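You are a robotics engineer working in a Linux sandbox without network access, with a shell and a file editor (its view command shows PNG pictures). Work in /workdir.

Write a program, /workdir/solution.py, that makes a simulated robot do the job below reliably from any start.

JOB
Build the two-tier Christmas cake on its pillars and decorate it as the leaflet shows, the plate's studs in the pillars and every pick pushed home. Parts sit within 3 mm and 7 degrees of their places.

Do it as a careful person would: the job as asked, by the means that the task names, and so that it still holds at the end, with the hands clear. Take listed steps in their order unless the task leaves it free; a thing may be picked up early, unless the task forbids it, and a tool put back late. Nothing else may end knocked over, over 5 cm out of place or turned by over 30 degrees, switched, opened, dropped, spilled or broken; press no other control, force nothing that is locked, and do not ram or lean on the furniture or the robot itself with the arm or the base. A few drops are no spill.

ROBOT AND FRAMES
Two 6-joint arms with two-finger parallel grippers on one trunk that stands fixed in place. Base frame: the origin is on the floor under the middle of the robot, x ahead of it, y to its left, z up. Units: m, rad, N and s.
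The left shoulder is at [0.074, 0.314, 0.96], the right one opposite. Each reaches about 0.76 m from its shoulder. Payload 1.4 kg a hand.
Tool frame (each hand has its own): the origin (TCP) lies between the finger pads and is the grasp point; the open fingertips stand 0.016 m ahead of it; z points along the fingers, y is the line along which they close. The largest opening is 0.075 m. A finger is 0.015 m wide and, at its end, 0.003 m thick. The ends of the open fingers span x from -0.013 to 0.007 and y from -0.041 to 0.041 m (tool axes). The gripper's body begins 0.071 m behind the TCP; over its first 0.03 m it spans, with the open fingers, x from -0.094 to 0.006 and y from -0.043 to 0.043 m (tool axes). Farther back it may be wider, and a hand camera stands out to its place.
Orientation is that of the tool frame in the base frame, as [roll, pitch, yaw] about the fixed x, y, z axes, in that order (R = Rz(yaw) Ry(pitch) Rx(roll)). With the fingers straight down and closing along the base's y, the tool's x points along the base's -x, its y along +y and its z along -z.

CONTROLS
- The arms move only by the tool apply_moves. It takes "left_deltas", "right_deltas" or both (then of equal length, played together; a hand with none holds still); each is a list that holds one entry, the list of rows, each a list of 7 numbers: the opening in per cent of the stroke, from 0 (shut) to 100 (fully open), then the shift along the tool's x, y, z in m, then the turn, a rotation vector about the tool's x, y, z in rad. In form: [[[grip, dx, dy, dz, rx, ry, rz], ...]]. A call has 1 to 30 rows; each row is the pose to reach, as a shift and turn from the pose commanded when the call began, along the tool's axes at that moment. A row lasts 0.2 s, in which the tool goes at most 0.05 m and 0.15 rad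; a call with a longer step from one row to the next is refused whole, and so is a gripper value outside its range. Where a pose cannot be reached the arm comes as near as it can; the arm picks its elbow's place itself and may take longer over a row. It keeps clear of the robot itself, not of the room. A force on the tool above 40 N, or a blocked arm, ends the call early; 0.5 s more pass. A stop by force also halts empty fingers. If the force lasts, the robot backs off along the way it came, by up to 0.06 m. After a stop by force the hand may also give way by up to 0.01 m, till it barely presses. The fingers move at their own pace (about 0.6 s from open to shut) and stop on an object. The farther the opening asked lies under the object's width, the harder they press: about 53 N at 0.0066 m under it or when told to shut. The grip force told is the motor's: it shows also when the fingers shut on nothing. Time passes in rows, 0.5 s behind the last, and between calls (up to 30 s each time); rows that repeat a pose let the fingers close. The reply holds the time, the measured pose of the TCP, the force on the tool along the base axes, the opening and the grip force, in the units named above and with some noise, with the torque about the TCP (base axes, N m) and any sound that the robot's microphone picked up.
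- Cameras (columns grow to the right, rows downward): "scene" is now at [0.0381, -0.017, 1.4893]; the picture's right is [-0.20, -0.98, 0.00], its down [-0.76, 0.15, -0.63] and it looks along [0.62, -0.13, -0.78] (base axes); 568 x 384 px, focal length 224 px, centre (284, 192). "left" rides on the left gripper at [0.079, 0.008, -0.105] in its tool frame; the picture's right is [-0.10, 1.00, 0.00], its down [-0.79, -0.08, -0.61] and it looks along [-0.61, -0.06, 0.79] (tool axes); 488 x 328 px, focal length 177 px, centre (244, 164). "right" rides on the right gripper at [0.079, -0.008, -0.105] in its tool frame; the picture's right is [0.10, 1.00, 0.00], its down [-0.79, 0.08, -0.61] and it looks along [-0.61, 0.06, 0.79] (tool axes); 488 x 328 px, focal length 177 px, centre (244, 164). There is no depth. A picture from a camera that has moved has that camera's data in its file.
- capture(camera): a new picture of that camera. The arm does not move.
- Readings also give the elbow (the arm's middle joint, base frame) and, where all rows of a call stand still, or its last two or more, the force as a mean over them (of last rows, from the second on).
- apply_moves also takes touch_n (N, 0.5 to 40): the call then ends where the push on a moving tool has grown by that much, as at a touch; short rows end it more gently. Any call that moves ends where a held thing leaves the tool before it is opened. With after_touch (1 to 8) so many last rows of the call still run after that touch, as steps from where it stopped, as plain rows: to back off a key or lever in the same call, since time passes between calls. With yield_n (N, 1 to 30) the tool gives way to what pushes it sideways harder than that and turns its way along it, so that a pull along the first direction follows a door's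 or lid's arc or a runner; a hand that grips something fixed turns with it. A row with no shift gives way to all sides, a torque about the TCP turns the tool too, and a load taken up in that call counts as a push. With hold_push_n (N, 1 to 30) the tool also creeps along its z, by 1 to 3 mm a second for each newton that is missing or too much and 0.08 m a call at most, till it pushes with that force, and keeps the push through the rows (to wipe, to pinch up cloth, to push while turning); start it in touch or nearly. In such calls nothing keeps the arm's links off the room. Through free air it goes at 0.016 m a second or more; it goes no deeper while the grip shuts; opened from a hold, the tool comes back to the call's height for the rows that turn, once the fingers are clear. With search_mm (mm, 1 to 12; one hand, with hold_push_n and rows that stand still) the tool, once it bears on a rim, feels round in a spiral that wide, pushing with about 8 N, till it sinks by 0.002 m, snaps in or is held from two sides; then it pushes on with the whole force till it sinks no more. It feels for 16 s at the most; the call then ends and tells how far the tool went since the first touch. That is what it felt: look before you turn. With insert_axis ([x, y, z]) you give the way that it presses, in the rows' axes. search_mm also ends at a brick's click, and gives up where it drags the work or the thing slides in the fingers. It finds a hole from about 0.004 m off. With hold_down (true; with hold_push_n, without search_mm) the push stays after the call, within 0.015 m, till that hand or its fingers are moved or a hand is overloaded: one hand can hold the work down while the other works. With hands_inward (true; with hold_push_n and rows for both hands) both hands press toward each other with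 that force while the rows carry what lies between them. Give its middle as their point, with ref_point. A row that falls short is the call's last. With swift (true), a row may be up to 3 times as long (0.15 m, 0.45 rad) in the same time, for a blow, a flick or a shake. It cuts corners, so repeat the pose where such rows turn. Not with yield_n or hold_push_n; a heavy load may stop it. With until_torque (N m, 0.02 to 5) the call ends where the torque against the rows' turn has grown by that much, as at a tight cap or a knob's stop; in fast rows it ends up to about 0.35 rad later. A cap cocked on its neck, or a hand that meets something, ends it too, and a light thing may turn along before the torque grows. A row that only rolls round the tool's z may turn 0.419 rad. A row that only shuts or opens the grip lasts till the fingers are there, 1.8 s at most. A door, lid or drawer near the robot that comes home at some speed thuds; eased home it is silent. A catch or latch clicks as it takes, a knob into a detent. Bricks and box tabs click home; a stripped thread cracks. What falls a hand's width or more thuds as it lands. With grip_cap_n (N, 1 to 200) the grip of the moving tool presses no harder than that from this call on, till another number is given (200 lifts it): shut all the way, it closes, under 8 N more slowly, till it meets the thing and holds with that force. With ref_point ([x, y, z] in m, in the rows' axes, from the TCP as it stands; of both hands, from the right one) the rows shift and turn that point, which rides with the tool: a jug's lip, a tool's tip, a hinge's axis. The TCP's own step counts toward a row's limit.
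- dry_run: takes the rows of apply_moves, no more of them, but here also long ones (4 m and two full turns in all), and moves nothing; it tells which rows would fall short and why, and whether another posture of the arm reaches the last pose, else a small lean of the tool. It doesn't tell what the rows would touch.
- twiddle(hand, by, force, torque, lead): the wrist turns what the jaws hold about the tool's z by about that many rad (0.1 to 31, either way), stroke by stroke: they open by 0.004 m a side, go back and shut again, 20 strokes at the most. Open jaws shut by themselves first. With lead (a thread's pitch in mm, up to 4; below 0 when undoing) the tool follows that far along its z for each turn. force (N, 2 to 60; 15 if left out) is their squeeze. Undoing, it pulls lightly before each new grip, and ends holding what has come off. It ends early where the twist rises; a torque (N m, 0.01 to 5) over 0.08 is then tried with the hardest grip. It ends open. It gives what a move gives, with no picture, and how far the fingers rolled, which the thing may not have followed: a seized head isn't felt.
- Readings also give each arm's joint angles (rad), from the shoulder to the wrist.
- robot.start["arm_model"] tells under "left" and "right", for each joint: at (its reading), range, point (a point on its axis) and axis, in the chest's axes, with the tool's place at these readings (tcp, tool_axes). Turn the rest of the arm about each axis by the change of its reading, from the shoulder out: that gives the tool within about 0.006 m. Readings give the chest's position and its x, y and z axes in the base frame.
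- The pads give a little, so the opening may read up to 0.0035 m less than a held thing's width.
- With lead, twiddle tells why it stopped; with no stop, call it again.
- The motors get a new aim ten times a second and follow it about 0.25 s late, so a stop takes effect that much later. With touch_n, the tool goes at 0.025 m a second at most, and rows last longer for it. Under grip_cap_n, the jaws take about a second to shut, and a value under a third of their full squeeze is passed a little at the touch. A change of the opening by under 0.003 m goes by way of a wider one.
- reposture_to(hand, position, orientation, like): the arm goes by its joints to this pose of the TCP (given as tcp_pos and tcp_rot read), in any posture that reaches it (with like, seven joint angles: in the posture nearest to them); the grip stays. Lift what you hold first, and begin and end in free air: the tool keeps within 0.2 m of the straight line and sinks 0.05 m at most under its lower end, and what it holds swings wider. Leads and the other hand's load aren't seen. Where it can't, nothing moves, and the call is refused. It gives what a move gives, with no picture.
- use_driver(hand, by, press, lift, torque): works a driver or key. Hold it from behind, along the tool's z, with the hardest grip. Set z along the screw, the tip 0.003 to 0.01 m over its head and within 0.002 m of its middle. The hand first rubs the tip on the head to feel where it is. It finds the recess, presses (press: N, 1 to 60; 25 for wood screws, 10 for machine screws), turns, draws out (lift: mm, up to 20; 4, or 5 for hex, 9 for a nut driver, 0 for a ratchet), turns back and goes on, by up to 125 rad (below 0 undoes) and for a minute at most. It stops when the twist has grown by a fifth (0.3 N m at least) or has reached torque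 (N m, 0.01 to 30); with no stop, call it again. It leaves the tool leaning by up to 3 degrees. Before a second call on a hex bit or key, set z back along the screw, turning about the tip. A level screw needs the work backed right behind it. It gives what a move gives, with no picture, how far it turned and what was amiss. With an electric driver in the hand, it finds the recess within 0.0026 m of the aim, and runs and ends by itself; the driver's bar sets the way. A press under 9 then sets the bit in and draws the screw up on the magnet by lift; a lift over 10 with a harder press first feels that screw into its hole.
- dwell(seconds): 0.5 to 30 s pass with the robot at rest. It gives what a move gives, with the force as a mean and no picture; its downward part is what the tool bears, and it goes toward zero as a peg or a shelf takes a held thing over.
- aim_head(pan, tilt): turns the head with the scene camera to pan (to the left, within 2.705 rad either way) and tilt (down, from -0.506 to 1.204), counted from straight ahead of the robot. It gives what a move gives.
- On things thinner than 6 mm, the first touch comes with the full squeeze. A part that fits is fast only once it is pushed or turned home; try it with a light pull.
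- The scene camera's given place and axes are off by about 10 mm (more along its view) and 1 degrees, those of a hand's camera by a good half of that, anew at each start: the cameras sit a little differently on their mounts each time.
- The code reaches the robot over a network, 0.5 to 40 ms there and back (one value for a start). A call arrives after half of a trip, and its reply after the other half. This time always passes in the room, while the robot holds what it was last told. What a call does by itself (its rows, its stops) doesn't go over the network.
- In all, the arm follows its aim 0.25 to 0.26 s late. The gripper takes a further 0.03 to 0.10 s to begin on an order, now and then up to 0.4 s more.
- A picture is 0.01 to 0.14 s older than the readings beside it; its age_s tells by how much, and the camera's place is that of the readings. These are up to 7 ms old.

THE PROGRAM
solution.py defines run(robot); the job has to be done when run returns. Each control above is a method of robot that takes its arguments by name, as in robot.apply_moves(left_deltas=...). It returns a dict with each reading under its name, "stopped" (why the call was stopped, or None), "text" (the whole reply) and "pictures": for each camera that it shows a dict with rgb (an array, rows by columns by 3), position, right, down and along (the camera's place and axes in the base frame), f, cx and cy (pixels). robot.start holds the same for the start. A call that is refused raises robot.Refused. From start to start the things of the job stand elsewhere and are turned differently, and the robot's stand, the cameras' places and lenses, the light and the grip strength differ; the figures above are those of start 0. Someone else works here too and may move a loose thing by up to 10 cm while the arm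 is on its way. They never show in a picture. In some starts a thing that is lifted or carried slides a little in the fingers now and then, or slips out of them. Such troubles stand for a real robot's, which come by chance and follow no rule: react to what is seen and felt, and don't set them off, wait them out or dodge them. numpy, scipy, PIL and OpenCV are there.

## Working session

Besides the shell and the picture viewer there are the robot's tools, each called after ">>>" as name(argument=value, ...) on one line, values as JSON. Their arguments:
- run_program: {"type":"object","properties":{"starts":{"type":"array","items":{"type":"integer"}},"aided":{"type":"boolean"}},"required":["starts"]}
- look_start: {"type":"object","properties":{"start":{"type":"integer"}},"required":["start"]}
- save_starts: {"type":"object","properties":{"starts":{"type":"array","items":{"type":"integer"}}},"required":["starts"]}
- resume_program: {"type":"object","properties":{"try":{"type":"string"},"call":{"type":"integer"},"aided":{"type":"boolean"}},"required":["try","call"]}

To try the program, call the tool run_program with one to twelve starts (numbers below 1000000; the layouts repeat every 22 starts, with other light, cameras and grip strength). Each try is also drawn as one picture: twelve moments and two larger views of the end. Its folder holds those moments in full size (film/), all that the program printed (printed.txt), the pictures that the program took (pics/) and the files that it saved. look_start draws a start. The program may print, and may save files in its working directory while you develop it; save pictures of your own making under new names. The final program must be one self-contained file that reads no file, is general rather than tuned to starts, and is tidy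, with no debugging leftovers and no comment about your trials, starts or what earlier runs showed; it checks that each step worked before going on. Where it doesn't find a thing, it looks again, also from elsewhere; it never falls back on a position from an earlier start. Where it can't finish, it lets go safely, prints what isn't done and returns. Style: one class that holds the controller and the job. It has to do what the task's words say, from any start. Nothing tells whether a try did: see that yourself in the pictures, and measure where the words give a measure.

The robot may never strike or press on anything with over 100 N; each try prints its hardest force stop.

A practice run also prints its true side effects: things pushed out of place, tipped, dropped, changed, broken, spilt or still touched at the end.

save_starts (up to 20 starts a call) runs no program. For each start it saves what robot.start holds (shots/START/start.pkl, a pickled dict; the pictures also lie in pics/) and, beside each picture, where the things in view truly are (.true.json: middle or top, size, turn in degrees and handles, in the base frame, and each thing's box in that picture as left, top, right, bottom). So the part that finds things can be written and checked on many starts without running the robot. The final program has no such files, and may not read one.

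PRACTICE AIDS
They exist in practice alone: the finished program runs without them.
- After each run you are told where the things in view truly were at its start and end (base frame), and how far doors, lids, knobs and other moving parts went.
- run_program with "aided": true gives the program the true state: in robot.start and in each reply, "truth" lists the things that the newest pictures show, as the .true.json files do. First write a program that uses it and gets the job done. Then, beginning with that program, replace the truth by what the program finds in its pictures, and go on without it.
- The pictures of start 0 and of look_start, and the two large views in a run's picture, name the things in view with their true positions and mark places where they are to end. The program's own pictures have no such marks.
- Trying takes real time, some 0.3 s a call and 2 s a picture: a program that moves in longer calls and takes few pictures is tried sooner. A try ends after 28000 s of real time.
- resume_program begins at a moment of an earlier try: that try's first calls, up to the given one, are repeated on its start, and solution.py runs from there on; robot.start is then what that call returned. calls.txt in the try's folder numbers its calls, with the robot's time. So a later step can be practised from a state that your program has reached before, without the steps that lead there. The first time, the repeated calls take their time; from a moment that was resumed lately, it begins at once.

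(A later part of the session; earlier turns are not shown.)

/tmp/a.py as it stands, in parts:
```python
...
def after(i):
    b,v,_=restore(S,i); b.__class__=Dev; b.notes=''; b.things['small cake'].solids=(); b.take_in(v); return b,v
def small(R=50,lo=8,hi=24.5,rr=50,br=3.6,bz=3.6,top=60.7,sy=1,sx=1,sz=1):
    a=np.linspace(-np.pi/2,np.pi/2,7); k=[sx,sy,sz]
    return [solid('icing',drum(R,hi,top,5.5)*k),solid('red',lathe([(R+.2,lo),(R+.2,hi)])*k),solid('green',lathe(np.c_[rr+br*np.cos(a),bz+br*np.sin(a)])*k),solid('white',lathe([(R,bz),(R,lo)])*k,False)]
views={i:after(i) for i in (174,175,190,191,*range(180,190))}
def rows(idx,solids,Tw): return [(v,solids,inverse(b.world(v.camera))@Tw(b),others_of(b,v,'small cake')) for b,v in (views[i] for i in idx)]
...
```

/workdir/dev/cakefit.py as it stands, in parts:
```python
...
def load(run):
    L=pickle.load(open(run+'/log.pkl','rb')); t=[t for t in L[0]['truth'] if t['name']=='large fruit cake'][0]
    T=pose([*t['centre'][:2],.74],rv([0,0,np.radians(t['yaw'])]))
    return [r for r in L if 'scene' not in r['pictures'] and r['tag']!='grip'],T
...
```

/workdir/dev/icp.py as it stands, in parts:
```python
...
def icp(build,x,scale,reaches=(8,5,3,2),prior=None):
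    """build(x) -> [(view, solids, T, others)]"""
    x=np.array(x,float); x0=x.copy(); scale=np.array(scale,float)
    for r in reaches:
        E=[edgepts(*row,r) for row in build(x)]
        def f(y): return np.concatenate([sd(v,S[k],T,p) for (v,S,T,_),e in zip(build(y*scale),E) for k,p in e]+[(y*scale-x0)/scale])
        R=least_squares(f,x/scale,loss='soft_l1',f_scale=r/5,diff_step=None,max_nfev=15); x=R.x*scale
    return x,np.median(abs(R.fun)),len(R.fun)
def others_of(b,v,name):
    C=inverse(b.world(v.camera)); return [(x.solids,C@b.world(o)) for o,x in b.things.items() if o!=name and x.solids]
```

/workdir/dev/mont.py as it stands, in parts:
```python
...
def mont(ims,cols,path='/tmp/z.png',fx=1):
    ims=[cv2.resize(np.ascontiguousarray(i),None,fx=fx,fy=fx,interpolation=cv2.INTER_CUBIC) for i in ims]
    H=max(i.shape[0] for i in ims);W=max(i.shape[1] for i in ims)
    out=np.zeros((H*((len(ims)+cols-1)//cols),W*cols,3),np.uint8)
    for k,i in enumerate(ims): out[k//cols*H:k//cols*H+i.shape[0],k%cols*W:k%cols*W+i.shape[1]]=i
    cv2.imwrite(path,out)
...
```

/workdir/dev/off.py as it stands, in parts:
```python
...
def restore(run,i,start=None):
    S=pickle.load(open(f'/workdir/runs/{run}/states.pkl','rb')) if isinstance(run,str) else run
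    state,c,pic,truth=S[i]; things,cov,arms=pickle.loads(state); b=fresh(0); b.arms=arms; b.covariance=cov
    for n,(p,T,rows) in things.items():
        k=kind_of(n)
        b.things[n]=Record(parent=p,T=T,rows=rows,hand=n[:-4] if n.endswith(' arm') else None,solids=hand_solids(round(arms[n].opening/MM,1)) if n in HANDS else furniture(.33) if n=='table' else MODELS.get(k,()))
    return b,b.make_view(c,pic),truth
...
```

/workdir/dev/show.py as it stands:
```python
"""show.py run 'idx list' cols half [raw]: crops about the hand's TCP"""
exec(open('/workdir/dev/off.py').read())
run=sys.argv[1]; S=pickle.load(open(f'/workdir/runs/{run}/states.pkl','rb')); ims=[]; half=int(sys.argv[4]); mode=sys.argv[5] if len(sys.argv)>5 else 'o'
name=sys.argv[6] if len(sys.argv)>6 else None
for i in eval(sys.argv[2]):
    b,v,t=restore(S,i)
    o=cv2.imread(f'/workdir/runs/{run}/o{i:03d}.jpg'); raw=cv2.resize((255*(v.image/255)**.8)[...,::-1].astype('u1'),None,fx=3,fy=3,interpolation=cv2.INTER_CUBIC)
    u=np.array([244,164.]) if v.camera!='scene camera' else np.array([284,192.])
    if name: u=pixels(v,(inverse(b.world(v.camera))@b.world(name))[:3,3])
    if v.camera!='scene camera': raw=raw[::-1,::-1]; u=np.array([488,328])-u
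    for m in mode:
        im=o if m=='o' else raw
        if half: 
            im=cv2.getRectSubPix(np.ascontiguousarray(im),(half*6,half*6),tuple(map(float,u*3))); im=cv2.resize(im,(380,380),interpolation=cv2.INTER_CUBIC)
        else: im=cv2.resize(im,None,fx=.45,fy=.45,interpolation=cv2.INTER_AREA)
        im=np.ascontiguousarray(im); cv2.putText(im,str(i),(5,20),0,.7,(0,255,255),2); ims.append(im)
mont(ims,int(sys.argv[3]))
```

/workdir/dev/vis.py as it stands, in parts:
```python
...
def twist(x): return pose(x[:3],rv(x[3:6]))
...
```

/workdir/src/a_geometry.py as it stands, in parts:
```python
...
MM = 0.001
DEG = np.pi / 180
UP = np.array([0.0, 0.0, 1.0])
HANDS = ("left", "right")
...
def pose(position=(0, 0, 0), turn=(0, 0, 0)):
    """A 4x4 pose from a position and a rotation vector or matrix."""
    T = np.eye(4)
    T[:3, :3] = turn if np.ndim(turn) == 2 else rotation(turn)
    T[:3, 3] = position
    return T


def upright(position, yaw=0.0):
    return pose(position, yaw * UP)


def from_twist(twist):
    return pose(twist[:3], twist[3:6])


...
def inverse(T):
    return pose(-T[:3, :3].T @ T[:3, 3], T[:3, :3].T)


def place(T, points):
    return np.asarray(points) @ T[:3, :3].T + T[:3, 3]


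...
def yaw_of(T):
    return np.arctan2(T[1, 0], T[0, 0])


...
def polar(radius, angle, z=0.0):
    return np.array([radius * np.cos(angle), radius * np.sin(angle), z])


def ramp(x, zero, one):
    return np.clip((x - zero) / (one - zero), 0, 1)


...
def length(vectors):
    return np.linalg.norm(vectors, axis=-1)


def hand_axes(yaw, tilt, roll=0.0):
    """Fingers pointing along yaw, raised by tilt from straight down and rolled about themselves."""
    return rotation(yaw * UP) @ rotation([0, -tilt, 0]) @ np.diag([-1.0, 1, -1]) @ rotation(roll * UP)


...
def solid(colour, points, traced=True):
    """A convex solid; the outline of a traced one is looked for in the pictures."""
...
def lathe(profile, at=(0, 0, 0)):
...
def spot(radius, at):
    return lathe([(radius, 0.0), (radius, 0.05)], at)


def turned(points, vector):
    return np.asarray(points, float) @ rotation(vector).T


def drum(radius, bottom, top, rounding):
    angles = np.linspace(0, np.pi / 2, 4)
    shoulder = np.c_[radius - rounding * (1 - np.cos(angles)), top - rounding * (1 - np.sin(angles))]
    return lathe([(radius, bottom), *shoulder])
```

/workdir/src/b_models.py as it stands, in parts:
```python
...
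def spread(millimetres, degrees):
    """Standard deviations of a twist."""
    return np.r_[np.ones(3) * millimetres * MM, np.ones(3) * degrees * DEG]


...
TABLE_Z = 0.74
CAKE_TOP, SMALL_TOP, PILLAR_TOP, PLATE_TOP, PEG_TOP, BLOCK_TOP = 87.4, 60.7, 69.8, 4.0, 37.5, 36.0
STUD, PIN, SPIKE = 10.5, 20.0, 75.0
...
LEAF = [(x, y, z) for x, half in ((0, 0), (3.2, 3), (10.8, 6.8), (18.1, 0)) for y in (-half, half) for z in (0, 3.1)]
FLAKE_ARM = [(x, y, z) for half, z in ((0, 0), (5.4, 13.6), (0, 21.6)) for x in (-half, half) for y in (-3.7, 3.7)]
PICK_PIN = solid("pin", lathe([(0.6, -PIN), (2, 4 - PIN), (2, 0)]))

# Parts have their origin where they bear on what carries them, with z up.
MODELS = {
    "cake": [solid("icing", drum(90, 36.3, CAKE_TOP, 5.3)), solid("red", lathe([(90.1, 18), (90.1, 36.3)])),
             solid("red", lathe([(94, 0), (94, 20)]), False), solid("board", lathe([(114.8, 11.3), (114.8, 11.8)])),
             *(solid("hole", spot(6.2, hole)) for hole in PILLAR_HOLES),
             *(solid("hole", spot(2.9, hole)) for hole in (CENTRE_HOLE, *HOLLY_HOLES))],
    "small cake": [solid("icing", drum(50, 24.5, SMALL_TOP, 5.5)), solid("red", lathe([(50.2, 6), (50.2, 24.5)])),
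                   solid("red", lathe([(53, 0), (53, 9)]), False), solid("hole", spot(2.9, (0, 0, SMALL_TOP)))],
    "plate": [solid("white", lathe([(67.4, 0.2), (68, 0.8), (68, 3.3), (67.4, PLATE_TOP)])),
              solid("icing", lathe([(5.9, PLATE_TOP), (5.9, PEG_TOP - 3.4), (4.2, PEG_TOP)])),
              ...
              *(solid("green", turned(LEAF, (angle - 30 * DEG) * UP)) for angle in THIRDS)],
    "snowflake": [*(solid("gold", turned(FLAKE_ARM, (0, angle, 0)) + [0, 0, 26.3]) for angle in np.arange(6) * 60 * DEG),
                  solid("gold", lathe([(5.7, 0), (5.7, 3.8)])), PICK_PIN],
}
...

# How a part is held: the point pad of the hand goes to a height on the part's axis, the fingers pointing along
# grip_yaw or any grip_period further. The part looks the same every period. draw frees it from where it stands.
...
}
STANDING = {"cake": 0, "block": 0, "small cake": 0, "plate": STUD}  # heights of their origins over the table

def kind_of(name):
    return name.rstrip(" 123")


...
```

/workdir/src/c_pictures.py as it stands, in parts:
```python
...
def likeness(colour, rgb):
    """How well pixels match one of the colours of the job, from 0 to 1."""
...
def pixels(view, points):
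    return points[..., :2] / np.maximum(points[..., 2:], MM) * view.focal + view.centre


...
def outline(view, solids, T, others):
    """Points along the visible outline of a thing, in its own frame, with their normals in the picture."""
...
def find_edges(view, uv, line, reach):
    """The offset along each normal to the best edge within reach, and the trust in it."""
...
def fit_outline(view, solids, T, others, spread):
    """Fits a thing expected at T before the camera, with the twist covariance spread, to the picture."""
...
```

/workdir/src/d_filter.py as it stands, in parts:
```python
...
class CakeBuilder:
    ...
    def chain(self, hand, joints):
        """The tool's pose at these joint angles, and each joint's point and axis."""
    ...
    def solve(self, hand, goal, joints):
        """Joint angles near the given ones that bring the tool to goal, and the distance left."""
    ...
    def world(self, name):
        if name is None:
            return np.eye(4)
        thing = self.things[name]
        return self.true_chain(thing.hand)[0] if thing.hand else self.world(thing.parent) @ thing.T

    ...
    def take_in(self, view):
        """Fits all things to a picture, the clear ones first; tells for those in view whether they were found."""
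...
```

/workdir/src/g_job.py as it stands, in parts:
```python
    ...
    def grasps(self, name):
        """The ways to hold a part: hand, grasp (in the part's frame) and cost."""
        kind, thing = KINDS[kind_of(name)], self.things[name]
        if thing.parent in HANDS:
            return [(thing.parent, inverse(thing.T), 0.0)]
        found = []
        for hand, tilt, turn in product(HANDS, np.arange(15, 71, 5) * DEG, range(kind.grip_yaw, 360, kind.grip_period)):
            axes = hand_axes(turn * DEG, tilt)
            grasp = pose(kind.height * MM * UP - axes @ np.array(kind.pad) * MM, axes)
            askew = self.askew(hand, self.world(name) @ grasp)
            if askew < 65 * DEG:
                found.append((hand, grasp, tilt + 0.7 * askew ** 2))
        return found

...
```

```bash
cd /workdir && cat >> /tmp/a.py <<'E'
print()
views.update({i:after(i) for i in range(176,180)})
for i in range(176,190,2):
    b=views[i+1][0]; T0=upright(b.world('small cake')[:3,3])
    def build(x): return rows((i,i+1),small(50,*M,sy=x[6]),lambda b:T0@from_twist(x[:6]*[MM,MM,MM,DEG,DEG,DEG]))
    x,m,n=icp(build,[0]*6+[.88],[10,10,10,8,8,3,.1],(10,7,5,3,2)); T=T0@from_twist(x[:6]*[MM,MM,MM,DEG,DEG,DEG])
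    P=[(inverse(T)@b.world(h))[:3,3]*1e3 for h in HANDS]
    print(i,'scale %.3f'%x[6],round(m,2),n,P,'sep %.1f'%(P[0][1]-P[1][1]))
E
python3 /tmp/a.py | tail -7; python3 dev/show.py 031_start2 '[193,194,195,196]' 4 40 ro snowflake; cp /tmp/z.png /tmp/z1.png; python3 dev/show.py 031_start5 '[24,25,27]' 4 40 ro 'holly 3'; cp /tmp/z.png /tmp/z2.png;  python3 dev/show.py 031_start6 '[60,61,62]' 4 40 ro 'holly 2'; python3 -c "
import cv2,numpy as np
cv2.imwrite('/tmp/z.png',np.vstack([cv2.imread('/tmp/z2.png'),cv2.imread('/tmp/z.png')]))"
```

```text
176 scale 0.825 0.59 476 [array([5.87, 50.44, 40.18]), array([-2.52, -47.96, 35.77])] sep 98.4
178 scale 0.821 0.48 463 [array([-2.76, 48.96, 41.70]), array([0.49, -47.52, 41.12])] sep 96.5
180 scale 0.820 0.28 470 [array([-3.45, 48.61, 43.83]), array([-0.06, -47.58, 44.11])] sep 96.2
182 scale 0.826 0.39 463 [array([-3.10, 49.18, 44.95]), array([-1.17, -48.80, 43.47])] sep 98.0
184 scale 0.827 0.24 480 [array([-0.51, 49.94, 45.15]), array([-3.60, -48.73, 43.76])] sep 98.7
186 scale 0.825 0.25 479 [array([-0.52, 49.17, 44.51]), array([-3.74, -47.64, 46.29])] sep 96.8
188 scale 0.740 0.33 443 [array([-2.15, 44.38, 46.78]), array([-3.65, -44.92, 45.58])] sep 89.3
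```

View /tmp/z1.png

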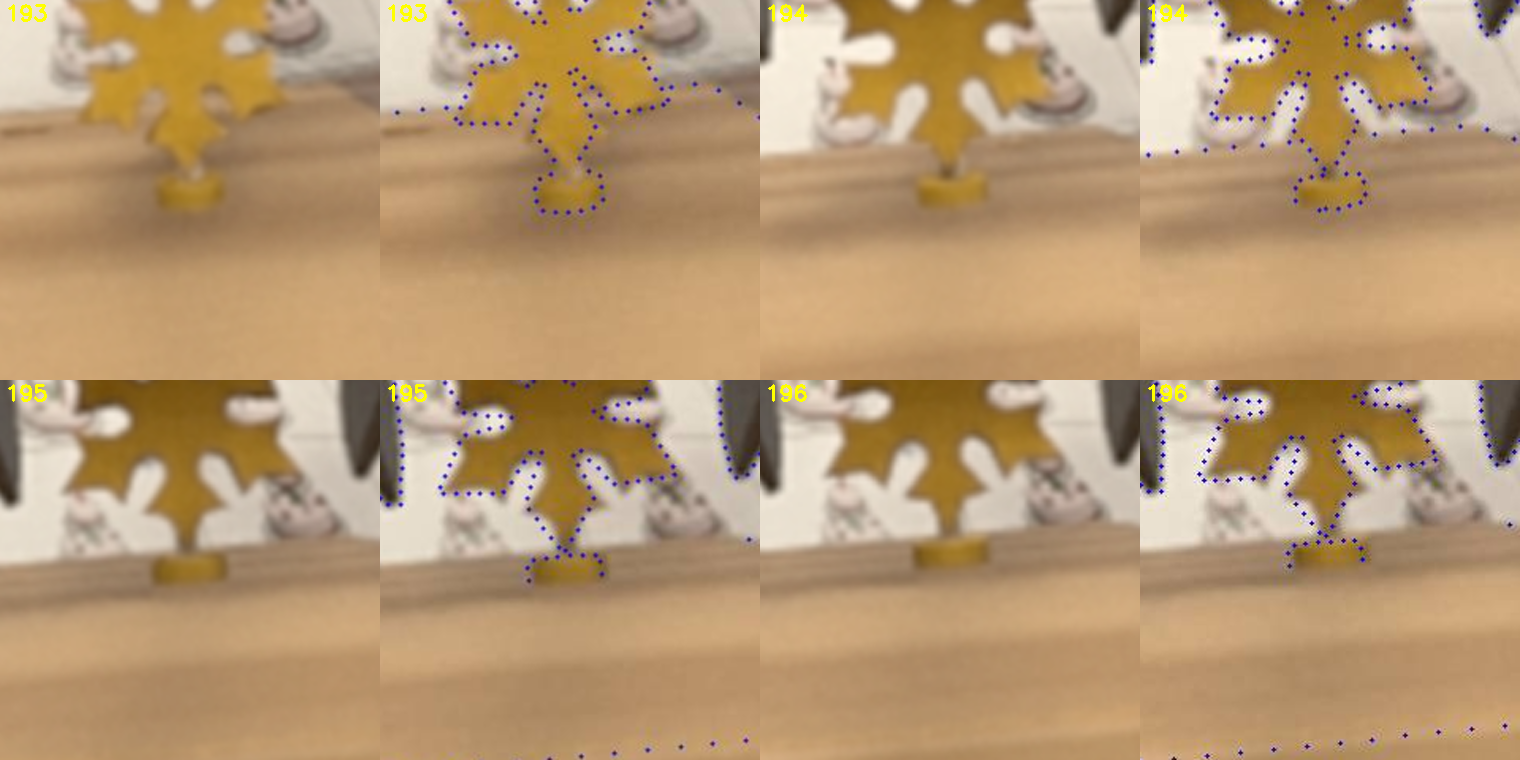

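View /tmp/z.png

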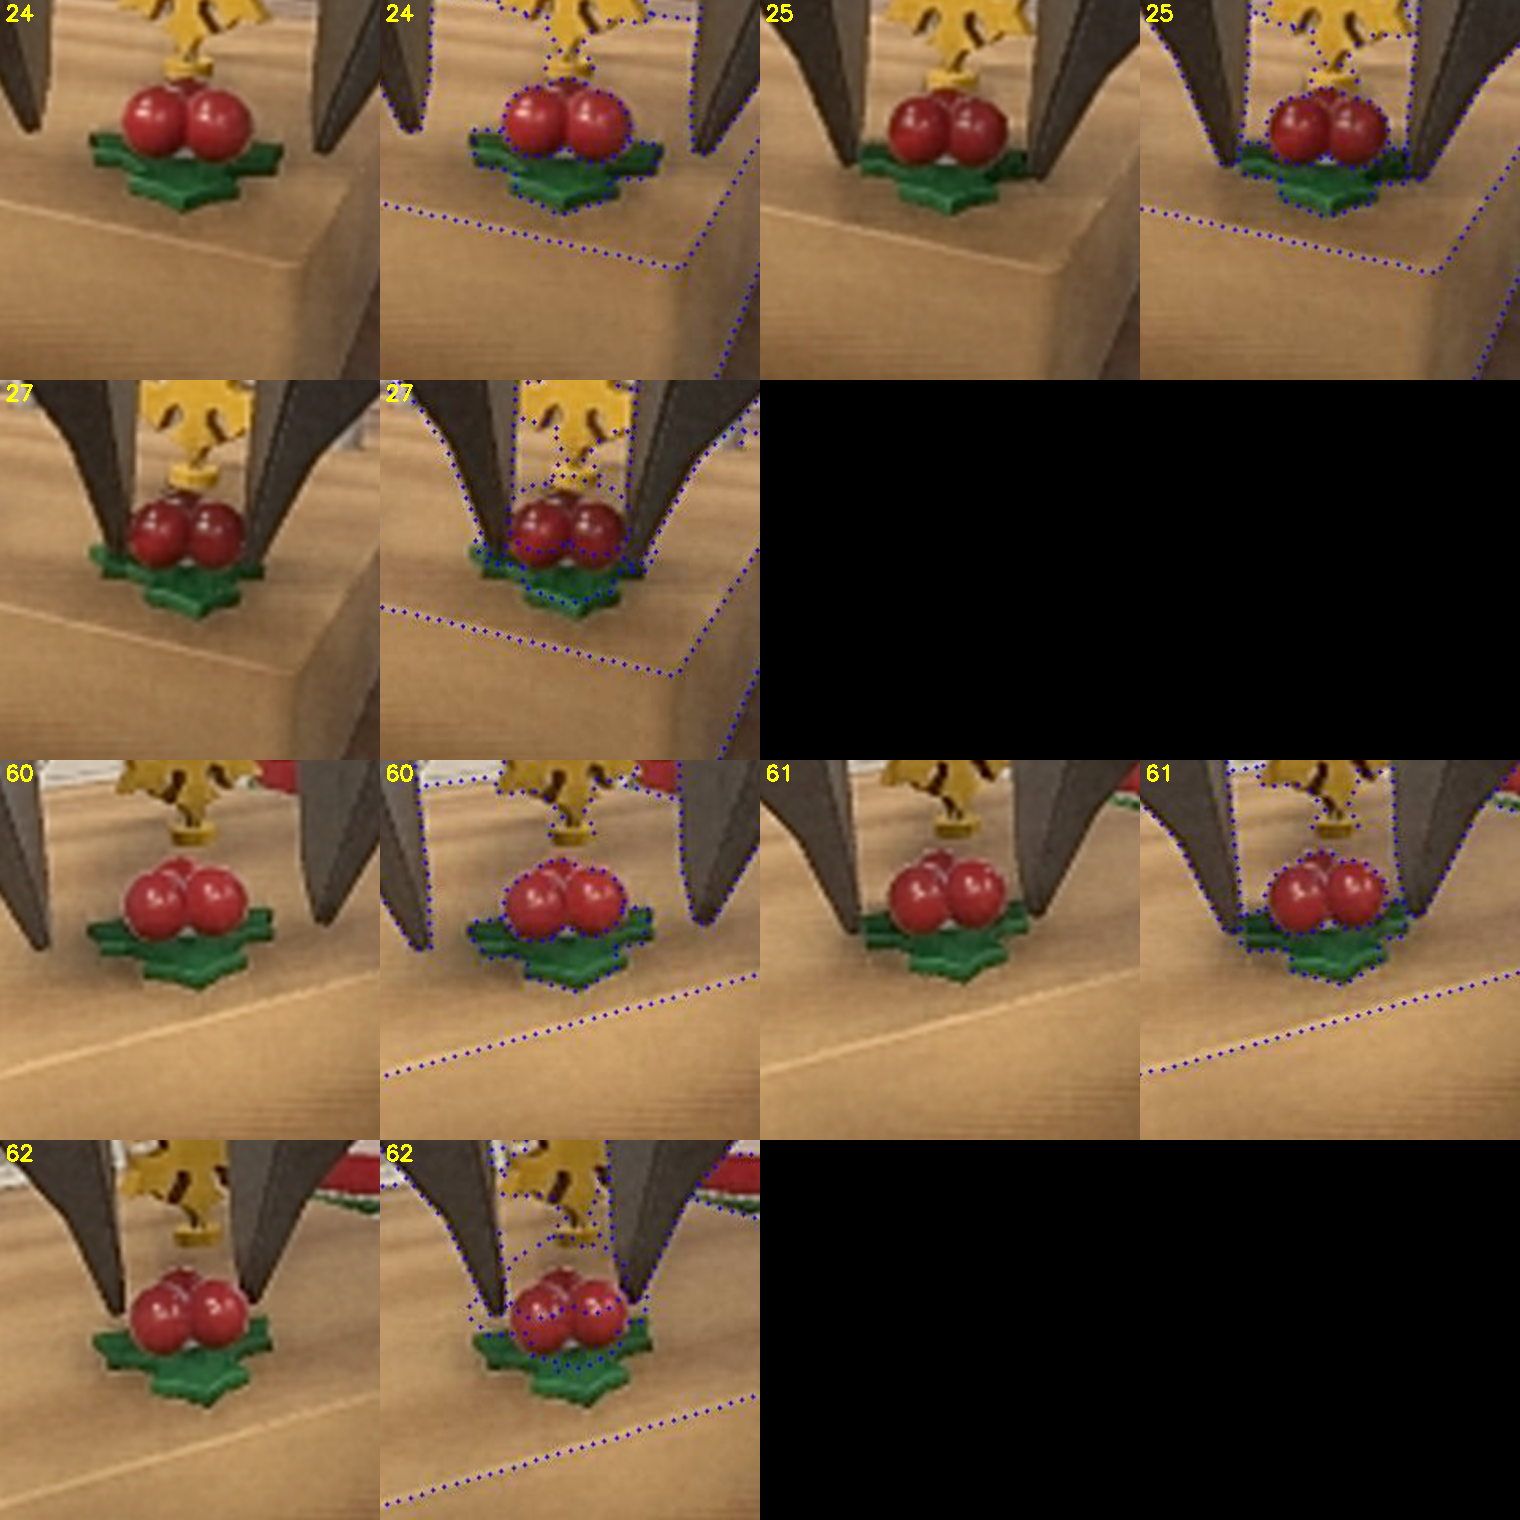

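```bash
cd /workdir && cat > /tmp/b.py <<'E'
exec(open('/workdir/dev/icp.py').read())
S=pickle.load(open('/workdir/runs/031_start2/states.pkl','rb'))
for i in range(174,190,2):
    b,v,t=restore(S,i)
    print(i,*[(h,b.chain(h,a.joints)[0][:3,3]*1e3,(a.command-b.chain(h,a.joints)[0])[:3,3]*1e3,(b.solve(h,a.command,a.joints)[0]-a.joints)*1e3) for h,a in b.arms.items()])
np.set_printoptions(formatter={'float': lambda x: '%.2f' % x})
def flake(tip,w1,r1,w2,r2,bw,br,b0,b1,th,cz,R,H):
    stem=[(x,y,z) for half,z in ((w1,0),(w2,r2),(0.6,tip)) for x in (-half,half) for y in (-th,th)]
    barb=[(x,y,z) for half,z in ((0,b0),(bw,br),(0,b1)) for x in (-half,half) for y in (-th,th)]
    return [*(solid('gold',turned(p,(0,a,0))+[0,0,cz]) for a in np.arange(6)*60*DEG for p in (stem,barb)),solid('gold',lathe([(R,0),(R,H)]))]
V=[]
for run,idx in (('031_start2',(192,193,194,195)),('031_start5',(23,24,4)),('031_start6',(59,42,4)),('031_start0',(32,5))):
    S=pickle.load(open(f'/workdir/runs/{run}/states.pkl','rb'))
    for i in idx:
        b,v,t=restore(S,i); b.__class__=Dev; b.notes=''; b.take_in(v); T=inverse(b.world(v.camera))@b.world('snowflake'); V.append((v,T,others_of(b,v,'snowflake'))); print(run,i,T[:3,3]*1e3,yaw_of(inverse(b.world('snowflake'))@b.world(v.camera))/DEG)
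def build(x):
    m=flake(*x[:13]); return [(v,m,T@pose(x[13+3*k:16+3*k]*MM),o) for k,(v,T,o) in enumerate(V)]
x,m,n=icp(build,[21,3,0,2.6,16.5,6.7,14.3,5.5,16.8,3,26.3,5.7,3.8]+[0]*3*len(V),[2]*13+[.4]*3*len(V),(2.5,2,1.5)); print(x[:13],x[13:].reshape(-1,3),m,n)
for v,s,T,o in build(x): print('%.2f'%(fit_outline(v,s,T,o,np.diag(spread(.5,.5)**2)) or Record(support=0)).support,'%.2f'%(fit_outline(v,MODELS['snowflake'],T,o,np.diag(spread(.5,.5)**2)) or Record(support=0)).support,end=' | ')
E
timeout 570 python3 /tmp/b.py
```

```text
174 ('left', array([441.6, -99.3, 752.6]), array([2.2, -1.1, -0.5]), array([0.2, 5.9, -1.7, -14.4, 9.0, 6.7])) ('right', array([436.3, -251.2, 768.7]), array([2.3, 0.4, 1.9]), array([3.5, 0.3, 0.8, -14.6, 9.9, 13.2]))
176 ('left', array([443.2, -123.8, 781.7]), array([3.6, -19.9, 14.0]), array([4.1, -8.4, -12.1, -54.2, -37.9, 13.3])) ('right', array([435.1, -229.3, 798.9]), array([1.7, 14.8, 8.6]), array([9.7, -10.7, -1.5, -18.0, -61.8, 16.9]))
178 ('left', array([441.0, -122.7, 969.4]), array([2.0, -21.3, 11.2]), array([6.8, 3.3, -18.6, -63.3, -39.8, 19.5])) ('right', array([433.9, -230.0, 988.4]), array([-1.4, 17.4, 9.8]), array([9.6, -9.8, -5.4, -13.7, -79.5, 21.1]))
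180 ('left', array([604.8, 19.3, 970.9]), array([2.7, -21.5, 8.1]), array([8.3, 5.1, -10.6, -52.3, -69.9, 17.5])) ('right', array([599.6, -77.2, 991.3]), array([1.0, 20.7, 10.4]), array([10.5, 0.1, -5.7, -45.0, -64.6, 40.5]))
182 ('left', array([600.2, 23.2, 961.4]), array([4.6, -23.3, 14.8]), array([9.5, -7.9, -1.0, -71.9, -68.7, 20.0])) ('right', array([595.9, -75.0, 986.5]), array([2.5, 20.6, 13.0]), array([9.8, -6.5, 4.7, -64.8, -62.8, 40.3]))
184 ('left', array([599.7, 23.7, 960.1]), array([5.3, -23.6, 16.6]), array([9.5, -3.8, -14.7, -64.5, -68.4, 19.5])) ('right', array([596.1, -75.4, 986.4]), array([2.7, 21.1, 13.7]), array([10.3, -5.1, -0.2, -61.4, -63.9, 40.6]))
186 ('left', array([603.1, 23.8, 956.7]), array([1.8, -19.3, 10.3]), array([7.5, -5.7, -0.3, -50.8, -65.3, 13.9])) ('right', array([595.5, -73.5, 978.4]), array([3.0, 21.7, 14.7]), array([10.4, -7.6, 3.9, -69.1, -65.6, 39.7]))
188 ('left', array([604.0, 19.7, 952.6]), array([-1.8, -17.2, 2.0]), array([10.8, 4.9, -3.4, -27.5, -51.4, 18.3])) ('right', array([597.0, -71.8, 977.0]), array([-3.4, 16.6, 5.4]), array([8.9, -3.0, 0.8, -21.8, -62.6, 22.5]))
031_start2 192 [-3.97 -97.97 157.84] 177.75906087487616
031_start2 193 [-1.23 -61.41 146.10] 177.38552627252457
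031_start2 194 [-0.28 -42.14 139.28] 177.24806581508216
031_start2 195 [2.03 -30.15 132.41] 177.78518159475976
031_start5 23 [-9.07 -17.73 216.99] -157.34400238505788
031_start5 24 [-11.63 -5.36 205.08] -156.9239800173745
031_start5 4 [-77.42 -50.13 177.91] 164.86199344043777
031_start6 59 [-9.86 -14.22 224.48] 155.68073038875474
031_start6 42 [-94.76 -11.39 212.07] 175.21565961242374
031_start6 4 [-76.60 -49.89 149.79] 176.595443391582
031_start0 32 [64.60 -18.08 170.79] 134.2302195541926
031_start0 5 [-69.04 -24.32 165.09] 164.60715765404697
[21.36 3.37 -0.00 2.65 16.18 6.75 15.12 6.38 16.70 3.65 26.09 5.58 3.23] [[0.08 0.10 0.20]
 [0.17 0.06 0.27]
 [0.23 0.07 0.12]
 [0.68 0.00 0.32]
 [0.02 0.01 0.00]
 [-0.02 0.00 -0.02]
 [0.02 -0.03 0.02]
 [0.07 -0.06 0.03]
 [0.16 -0.07 0.14]
 [0.13 -0.00 0.17]
 [-0.03 0.03 0.10]
 [-0.03 -0.02 0.02]] 0.20862988391753845 894
0.76 0.65 | 0.65 0.62 | 0.59 0.59 | 0.51 0.48 | 0.68 0.82 | 0.73 0.69 | 0.70 0.71 | 0.77 0.71 | 0.69 0.59 | 0.75 0.72 | 0.73 0.68 | 0.81 0.68 | 
```

```bash
cd /workdir && cat >> dev/icp.py <<'E'
def diag(v,s,T,o,half=40,k=10):
    r=fit_outline(v,s,T,o,np.diag(spread(.5,.5)**2)); T=T@from_twist(r.twist); l=outline(v,s,T,o); uv=pixels(v,place(T,l.points)); off,t=find_edges(v,uv,l,2.0)
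    c=uv.mean(0); im=cv2.warpAffine(v.image[...,::-1].astype('u1'),np.array([[k,0,k*(half-c[0])],[0,k,k*(half-c[1])]]),(2*half*k,2*half*k),flags=cv2.INTER_CUBIC)
    for u,n,a,w in zip(uv,l.normals,off,t):
        p=((u-c+half)*k).astype(int); q=((u+a*n-c+half)*k).astype(int); col=(0,255,0) if w>.6 and abs(a)<.8 else (255,0,0) if w>.6 else (0,0,255)
        cv2.circle(im,tuple(p),3,col,-1); cv2.line(im,tuple(p),tuple(q),col,1)
    return im[::-1,::-1]
E
cat > /tmp/b.py <<'E'
exec(open('/workdir/dev/icp.py').read())
def flake(tip,w1,r1,w2,r2,bw,br,b0,b1,th,cz,R,H):
    stem=[(x,y,z) for half,z in ((w1,0),(w2,r2),(0.6,tip)) for x in (-half,half) for y in (-th,th)]
    barb=[(x,y,z) for half,z in ((0,b0),(bw,br),(0,b1)) for x in (-half,half) for y in (-th,th)]
    return [*(solid('gold',turned(p,(0,a,0))+[0,0,cz]) for a in np.arange(6)*60*DEG for p in (stem,barb)),solid('gold',lathe([(R,0),(R,H)]))]
m=flake(21.36,3.37,0,2.65,16.18,6.75,15.12,6.38,16.70,3.65,26.09,5.58,3.23); ims=[]
for run,idx in (('031_start2',(193,195)),('031_start6',(4,)),('031_start0',(32,))):
    S=pickle.load(open(f'/workdir/runs/{run}/states.pkl','rb'))
    for i in idx:
        b,v,t=restore(S,i); b.__class__=Dev; b.notes=''; b.take_in(v); T=inverse(b.world(v.camera))@b.world('snowflake'); ims.append(diag(v,m,T,others_of(b,v,'snowflake'),36,9))
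mont(ims,2)
E
python3 /tmp/b.py
```

```text
(no output)
```

View /tmp/z.png

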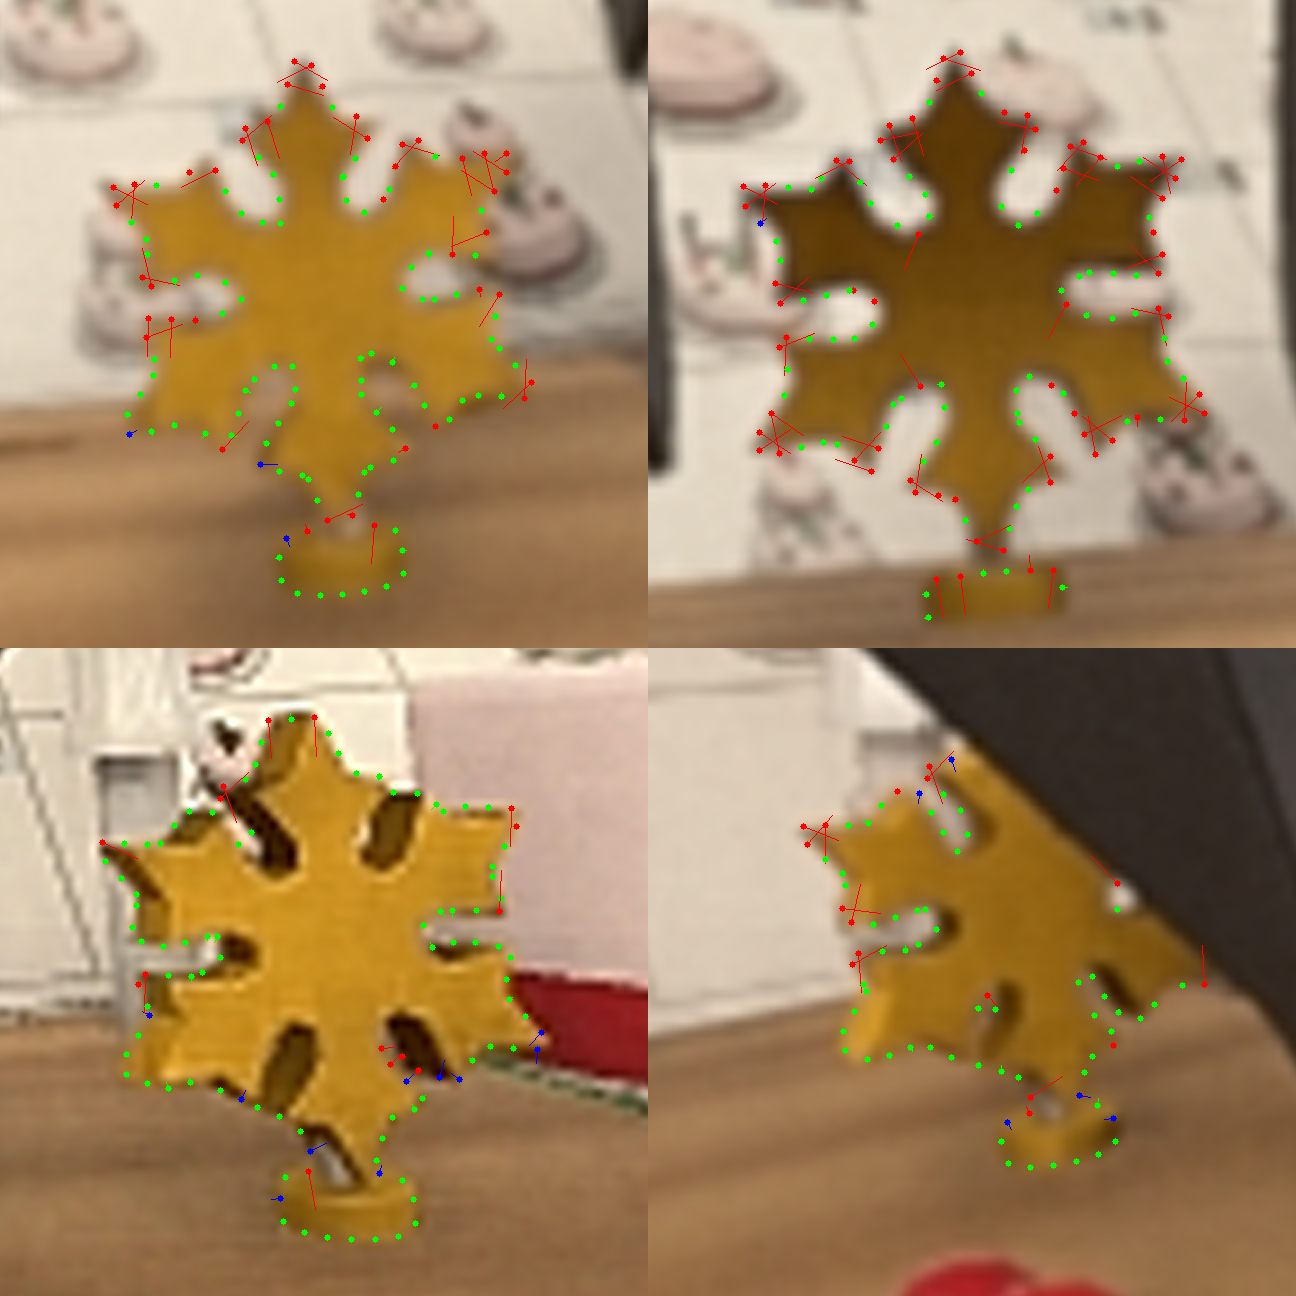

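```bash
cd /workdir && python3 - <<'E'
p='src/b_models.py'; s=open(p).read()
s=s.replace('''FLAKE_ARM = [(x, y, z) for half, z in ((0, 0), (5.4, 13.6), (0, 21.6)) for x in (-half, half) for y in (-3.7, 3.7)]
''','''FLAKE_ARM = [[(x, y, z) for half, z in piece for x in (-half, half) for y in (-3.65, 3.65)]
             for piece in (((3.4, 0), (2.65, 16.2), (0.6, 21.3)), ((0, 6.4), (6.7, 15.1), (0, 16.7)))]
''')
s=s.replace('''*(solid("gold", turned(FLAKE_ARM, (0, angle, 0)) + [0, 0, 26.3]) for angle in np.arange(6) * 60 * DEG),
                  solid("gold", lathe([(5.7, 0), (5.7, 3.8)])), PICK_PIN],''','''PICK_PIN, solid("gold", lathe([(5.6, 0), (5.6, 3.3)])),
                  *(solid("gold", turned(piece, (0, k * 60 * DEG, 0)) + 26.1 * UP) for piece in FLAKE_ARM for k in range(6))],''')
old=s[s.index('    "small cake": ['):s.index('    "plate": [')]
s=s.replace(old,'    "small cake": small_cake(),\n')
s=s.replace('''# Parts have their origin''','''
def small_cake(squash=1.0):
    """The upper tier; it grows narrower along y while it is squeezed."""
    beads = [(49.7 + 2.9 * np.cos(angle), 3.8 + 2.9 * np.sin(angle)) for angle in np.linspace(-90, 90, 7) * DEG]
    pieces = (("icing", drum(50, 24, SMALL_TOP, 5.5)), ("red", lathe([(50.2, 8.4), (50.2, 24)])), ("green", lathe(beads)),
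              ("hole", spot(2.9, SMALL_TOP * UP)), ("white", lathe([(50, 0), (50, 8.4)])))
    return [solid(colour, points * [1, squash, 1], colour != "white") for colour, points in pieces]


# Parts have their origin''')
s=s.replace("87.4, 60.7,","87.4, 60.2,")
old=s[s.index('# How a part is held'):s.index('STANDING =')]
new='''# holds lists the ways to grip a part: the bearing of the fingers in degrees and the point that goes to the point pad
# of the hand. A grip is good if it reads width. The part may go in at any period of degrees; draw frees it.
KINDS = {
    "tree": Record(holds=[(turn, 22 * UP) for turn in range(0, 360, 10)], pad=(0, 0, 0), opening=46, width=(20, 33),
                   force=15, pin=PIN, draw=PIN, period=10),
    "holly": Record(holds=[(turn + back, polar(2.5, turn * DEG, 8.6)) for turn in (90, 210, 330) for back in (0, 180)],
                    pad=(3, 0, 12.2), opening=44, width=(16, 21), force=15, pin=PIN, draw=PIN, period=10),
    "pillar": Record(holds=[(turn, 56 * UP) for turn in range(0, 360, 10)], pad=(0, 0, 0), opening=42, width=(13, 24),
                     force=25, pin=SPIKE, draw=31, period=10),
    "snowflake": Record(holds=[(turn, 26 * UP) for turn in (90, 270)], pad=(0, 0, 0), opening=58, width=(28, 44),
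                        force=15, pin=PIN, draw=PIN, period=10),
    "plate": Record(holds=[(turn, 27 * UP) for turn in range(0, 360, 10)], pad=(0, 0, 0), opening=36, width=(8, 14),
                    force=30, pin=STUD, draw=STUD, period=120),
}
'''
s=s.replace(old,new)
open(p,'w').write(s)
p='src/g_job.py'; s=open(p).read()
s=s.replace('''        for hand, tilt, turn in product(HANDS, np.arange(15, 71, 5) * DEG, range(kind.grip_yaw, 360, kind.grip_period)):
            axes = hand_axes(turn * DEG, tilt)
            grasp = pose(kind.height * MM * UP - axes @ np.array(kind.pad) * MM, axes)''','''        for hand, tilt, (turn, point) in product(HANDS, np.arange(15, 71, 5) * DEG, kind.holds):
            axes = hand_axes(turn * DEG, tilt)
            grasp = pose((point - axes @ kind.pad) * MM, axes)''')
open(p,'w').write(s)
E
cat > /tmp/b.py <<'E'
exec(open('/workdir/dev/icp.py').read())
import collections
old=border
def new(colours, inner, outer):
    score=old(colours,inner,outer)
    for c in ('gold','green','red'):
        rows=colours==c
        a,b=inner[rows],outer[rows]
        score[rows]=np.maximum(score[rows],.4*ramp(length(a-b),4,40)*likeness(c,np.maximum(1.5*a-.5*b,0))*(1-likeness(c,b)))
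    return score
R=collections.defaultdict(list)
for run,idx in (('031_start2',(*range(4,170,9),193,194,195)),('031_start6',range(3,60,7)),('031_start0',range(3,50,7))):
    S=pickle.load(open(f'/workdir/runs/{run}/states.pkl','rb'))
    for i in idx:
        border=old
        b,v,t=restore(S,i); b.__class__=Dev; b.notes=''; b.take_in(v)
        for n in b.things:
            if kind_of(n) in ('tree','holly','snowflake','small cake','cake'):
                rs=[]
                for border in (old,new):
                    T=inverse(b.world(v.camera))@b.world(n); o=others_of(b,v,n)
                    r=fit_outline(v,b.things[n].solids,T,o,np.diag(spread(.7,.7)**2)); r2=fit_outline(v,b.things[n].solids,T@pose((.012,.012,.01)),o,np.diag(spread(.7,.7)**2))
                    if r and r2: rs+=[r.support,r2.support,length(r.twist[:3])*1e3]
                if len(rs)==6: R[kind_of(n)].append(rs)
np.set_printoptions(formatter={'float': lambda x: '%.2f' % x})
for k,r in R.items(): r=np.array(r); print(k,len(r),'median',np.median(r,0),'p10',np.percentile(r,10,0)[[0,3]],'false p95',np.percentile(r,95,0)[[1,4]])
E
timeout 570 python3 /tmp/b.py
```

```text
cake 34 median [0.86 0.13 0.19 0.86 0.13 0.19] p10 [0.77 0.78] false p95 [0.40 0.40]
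tree 31 median [0.95 0.03 0.22 0.96 0.03 0.22] p10 [0.72 0.73] false p95 [0.33 0.33]
snowflake 17 median [0.67 0.08 0.20 0.78 0.10 0.20] p10 [0.52 0.62] false p95 [0.18 0.18]
holly 61 median [0.69 0.00 0.22 0.74 0.00 0.27] p10 [0.46 0.51] false p95 [0.09 0.09]
small cake 30 median [0.88 0.07 0.21 0.88 0.07 0.20] p10 [0.61 0.60] false p95 [0.52 0.52]
```

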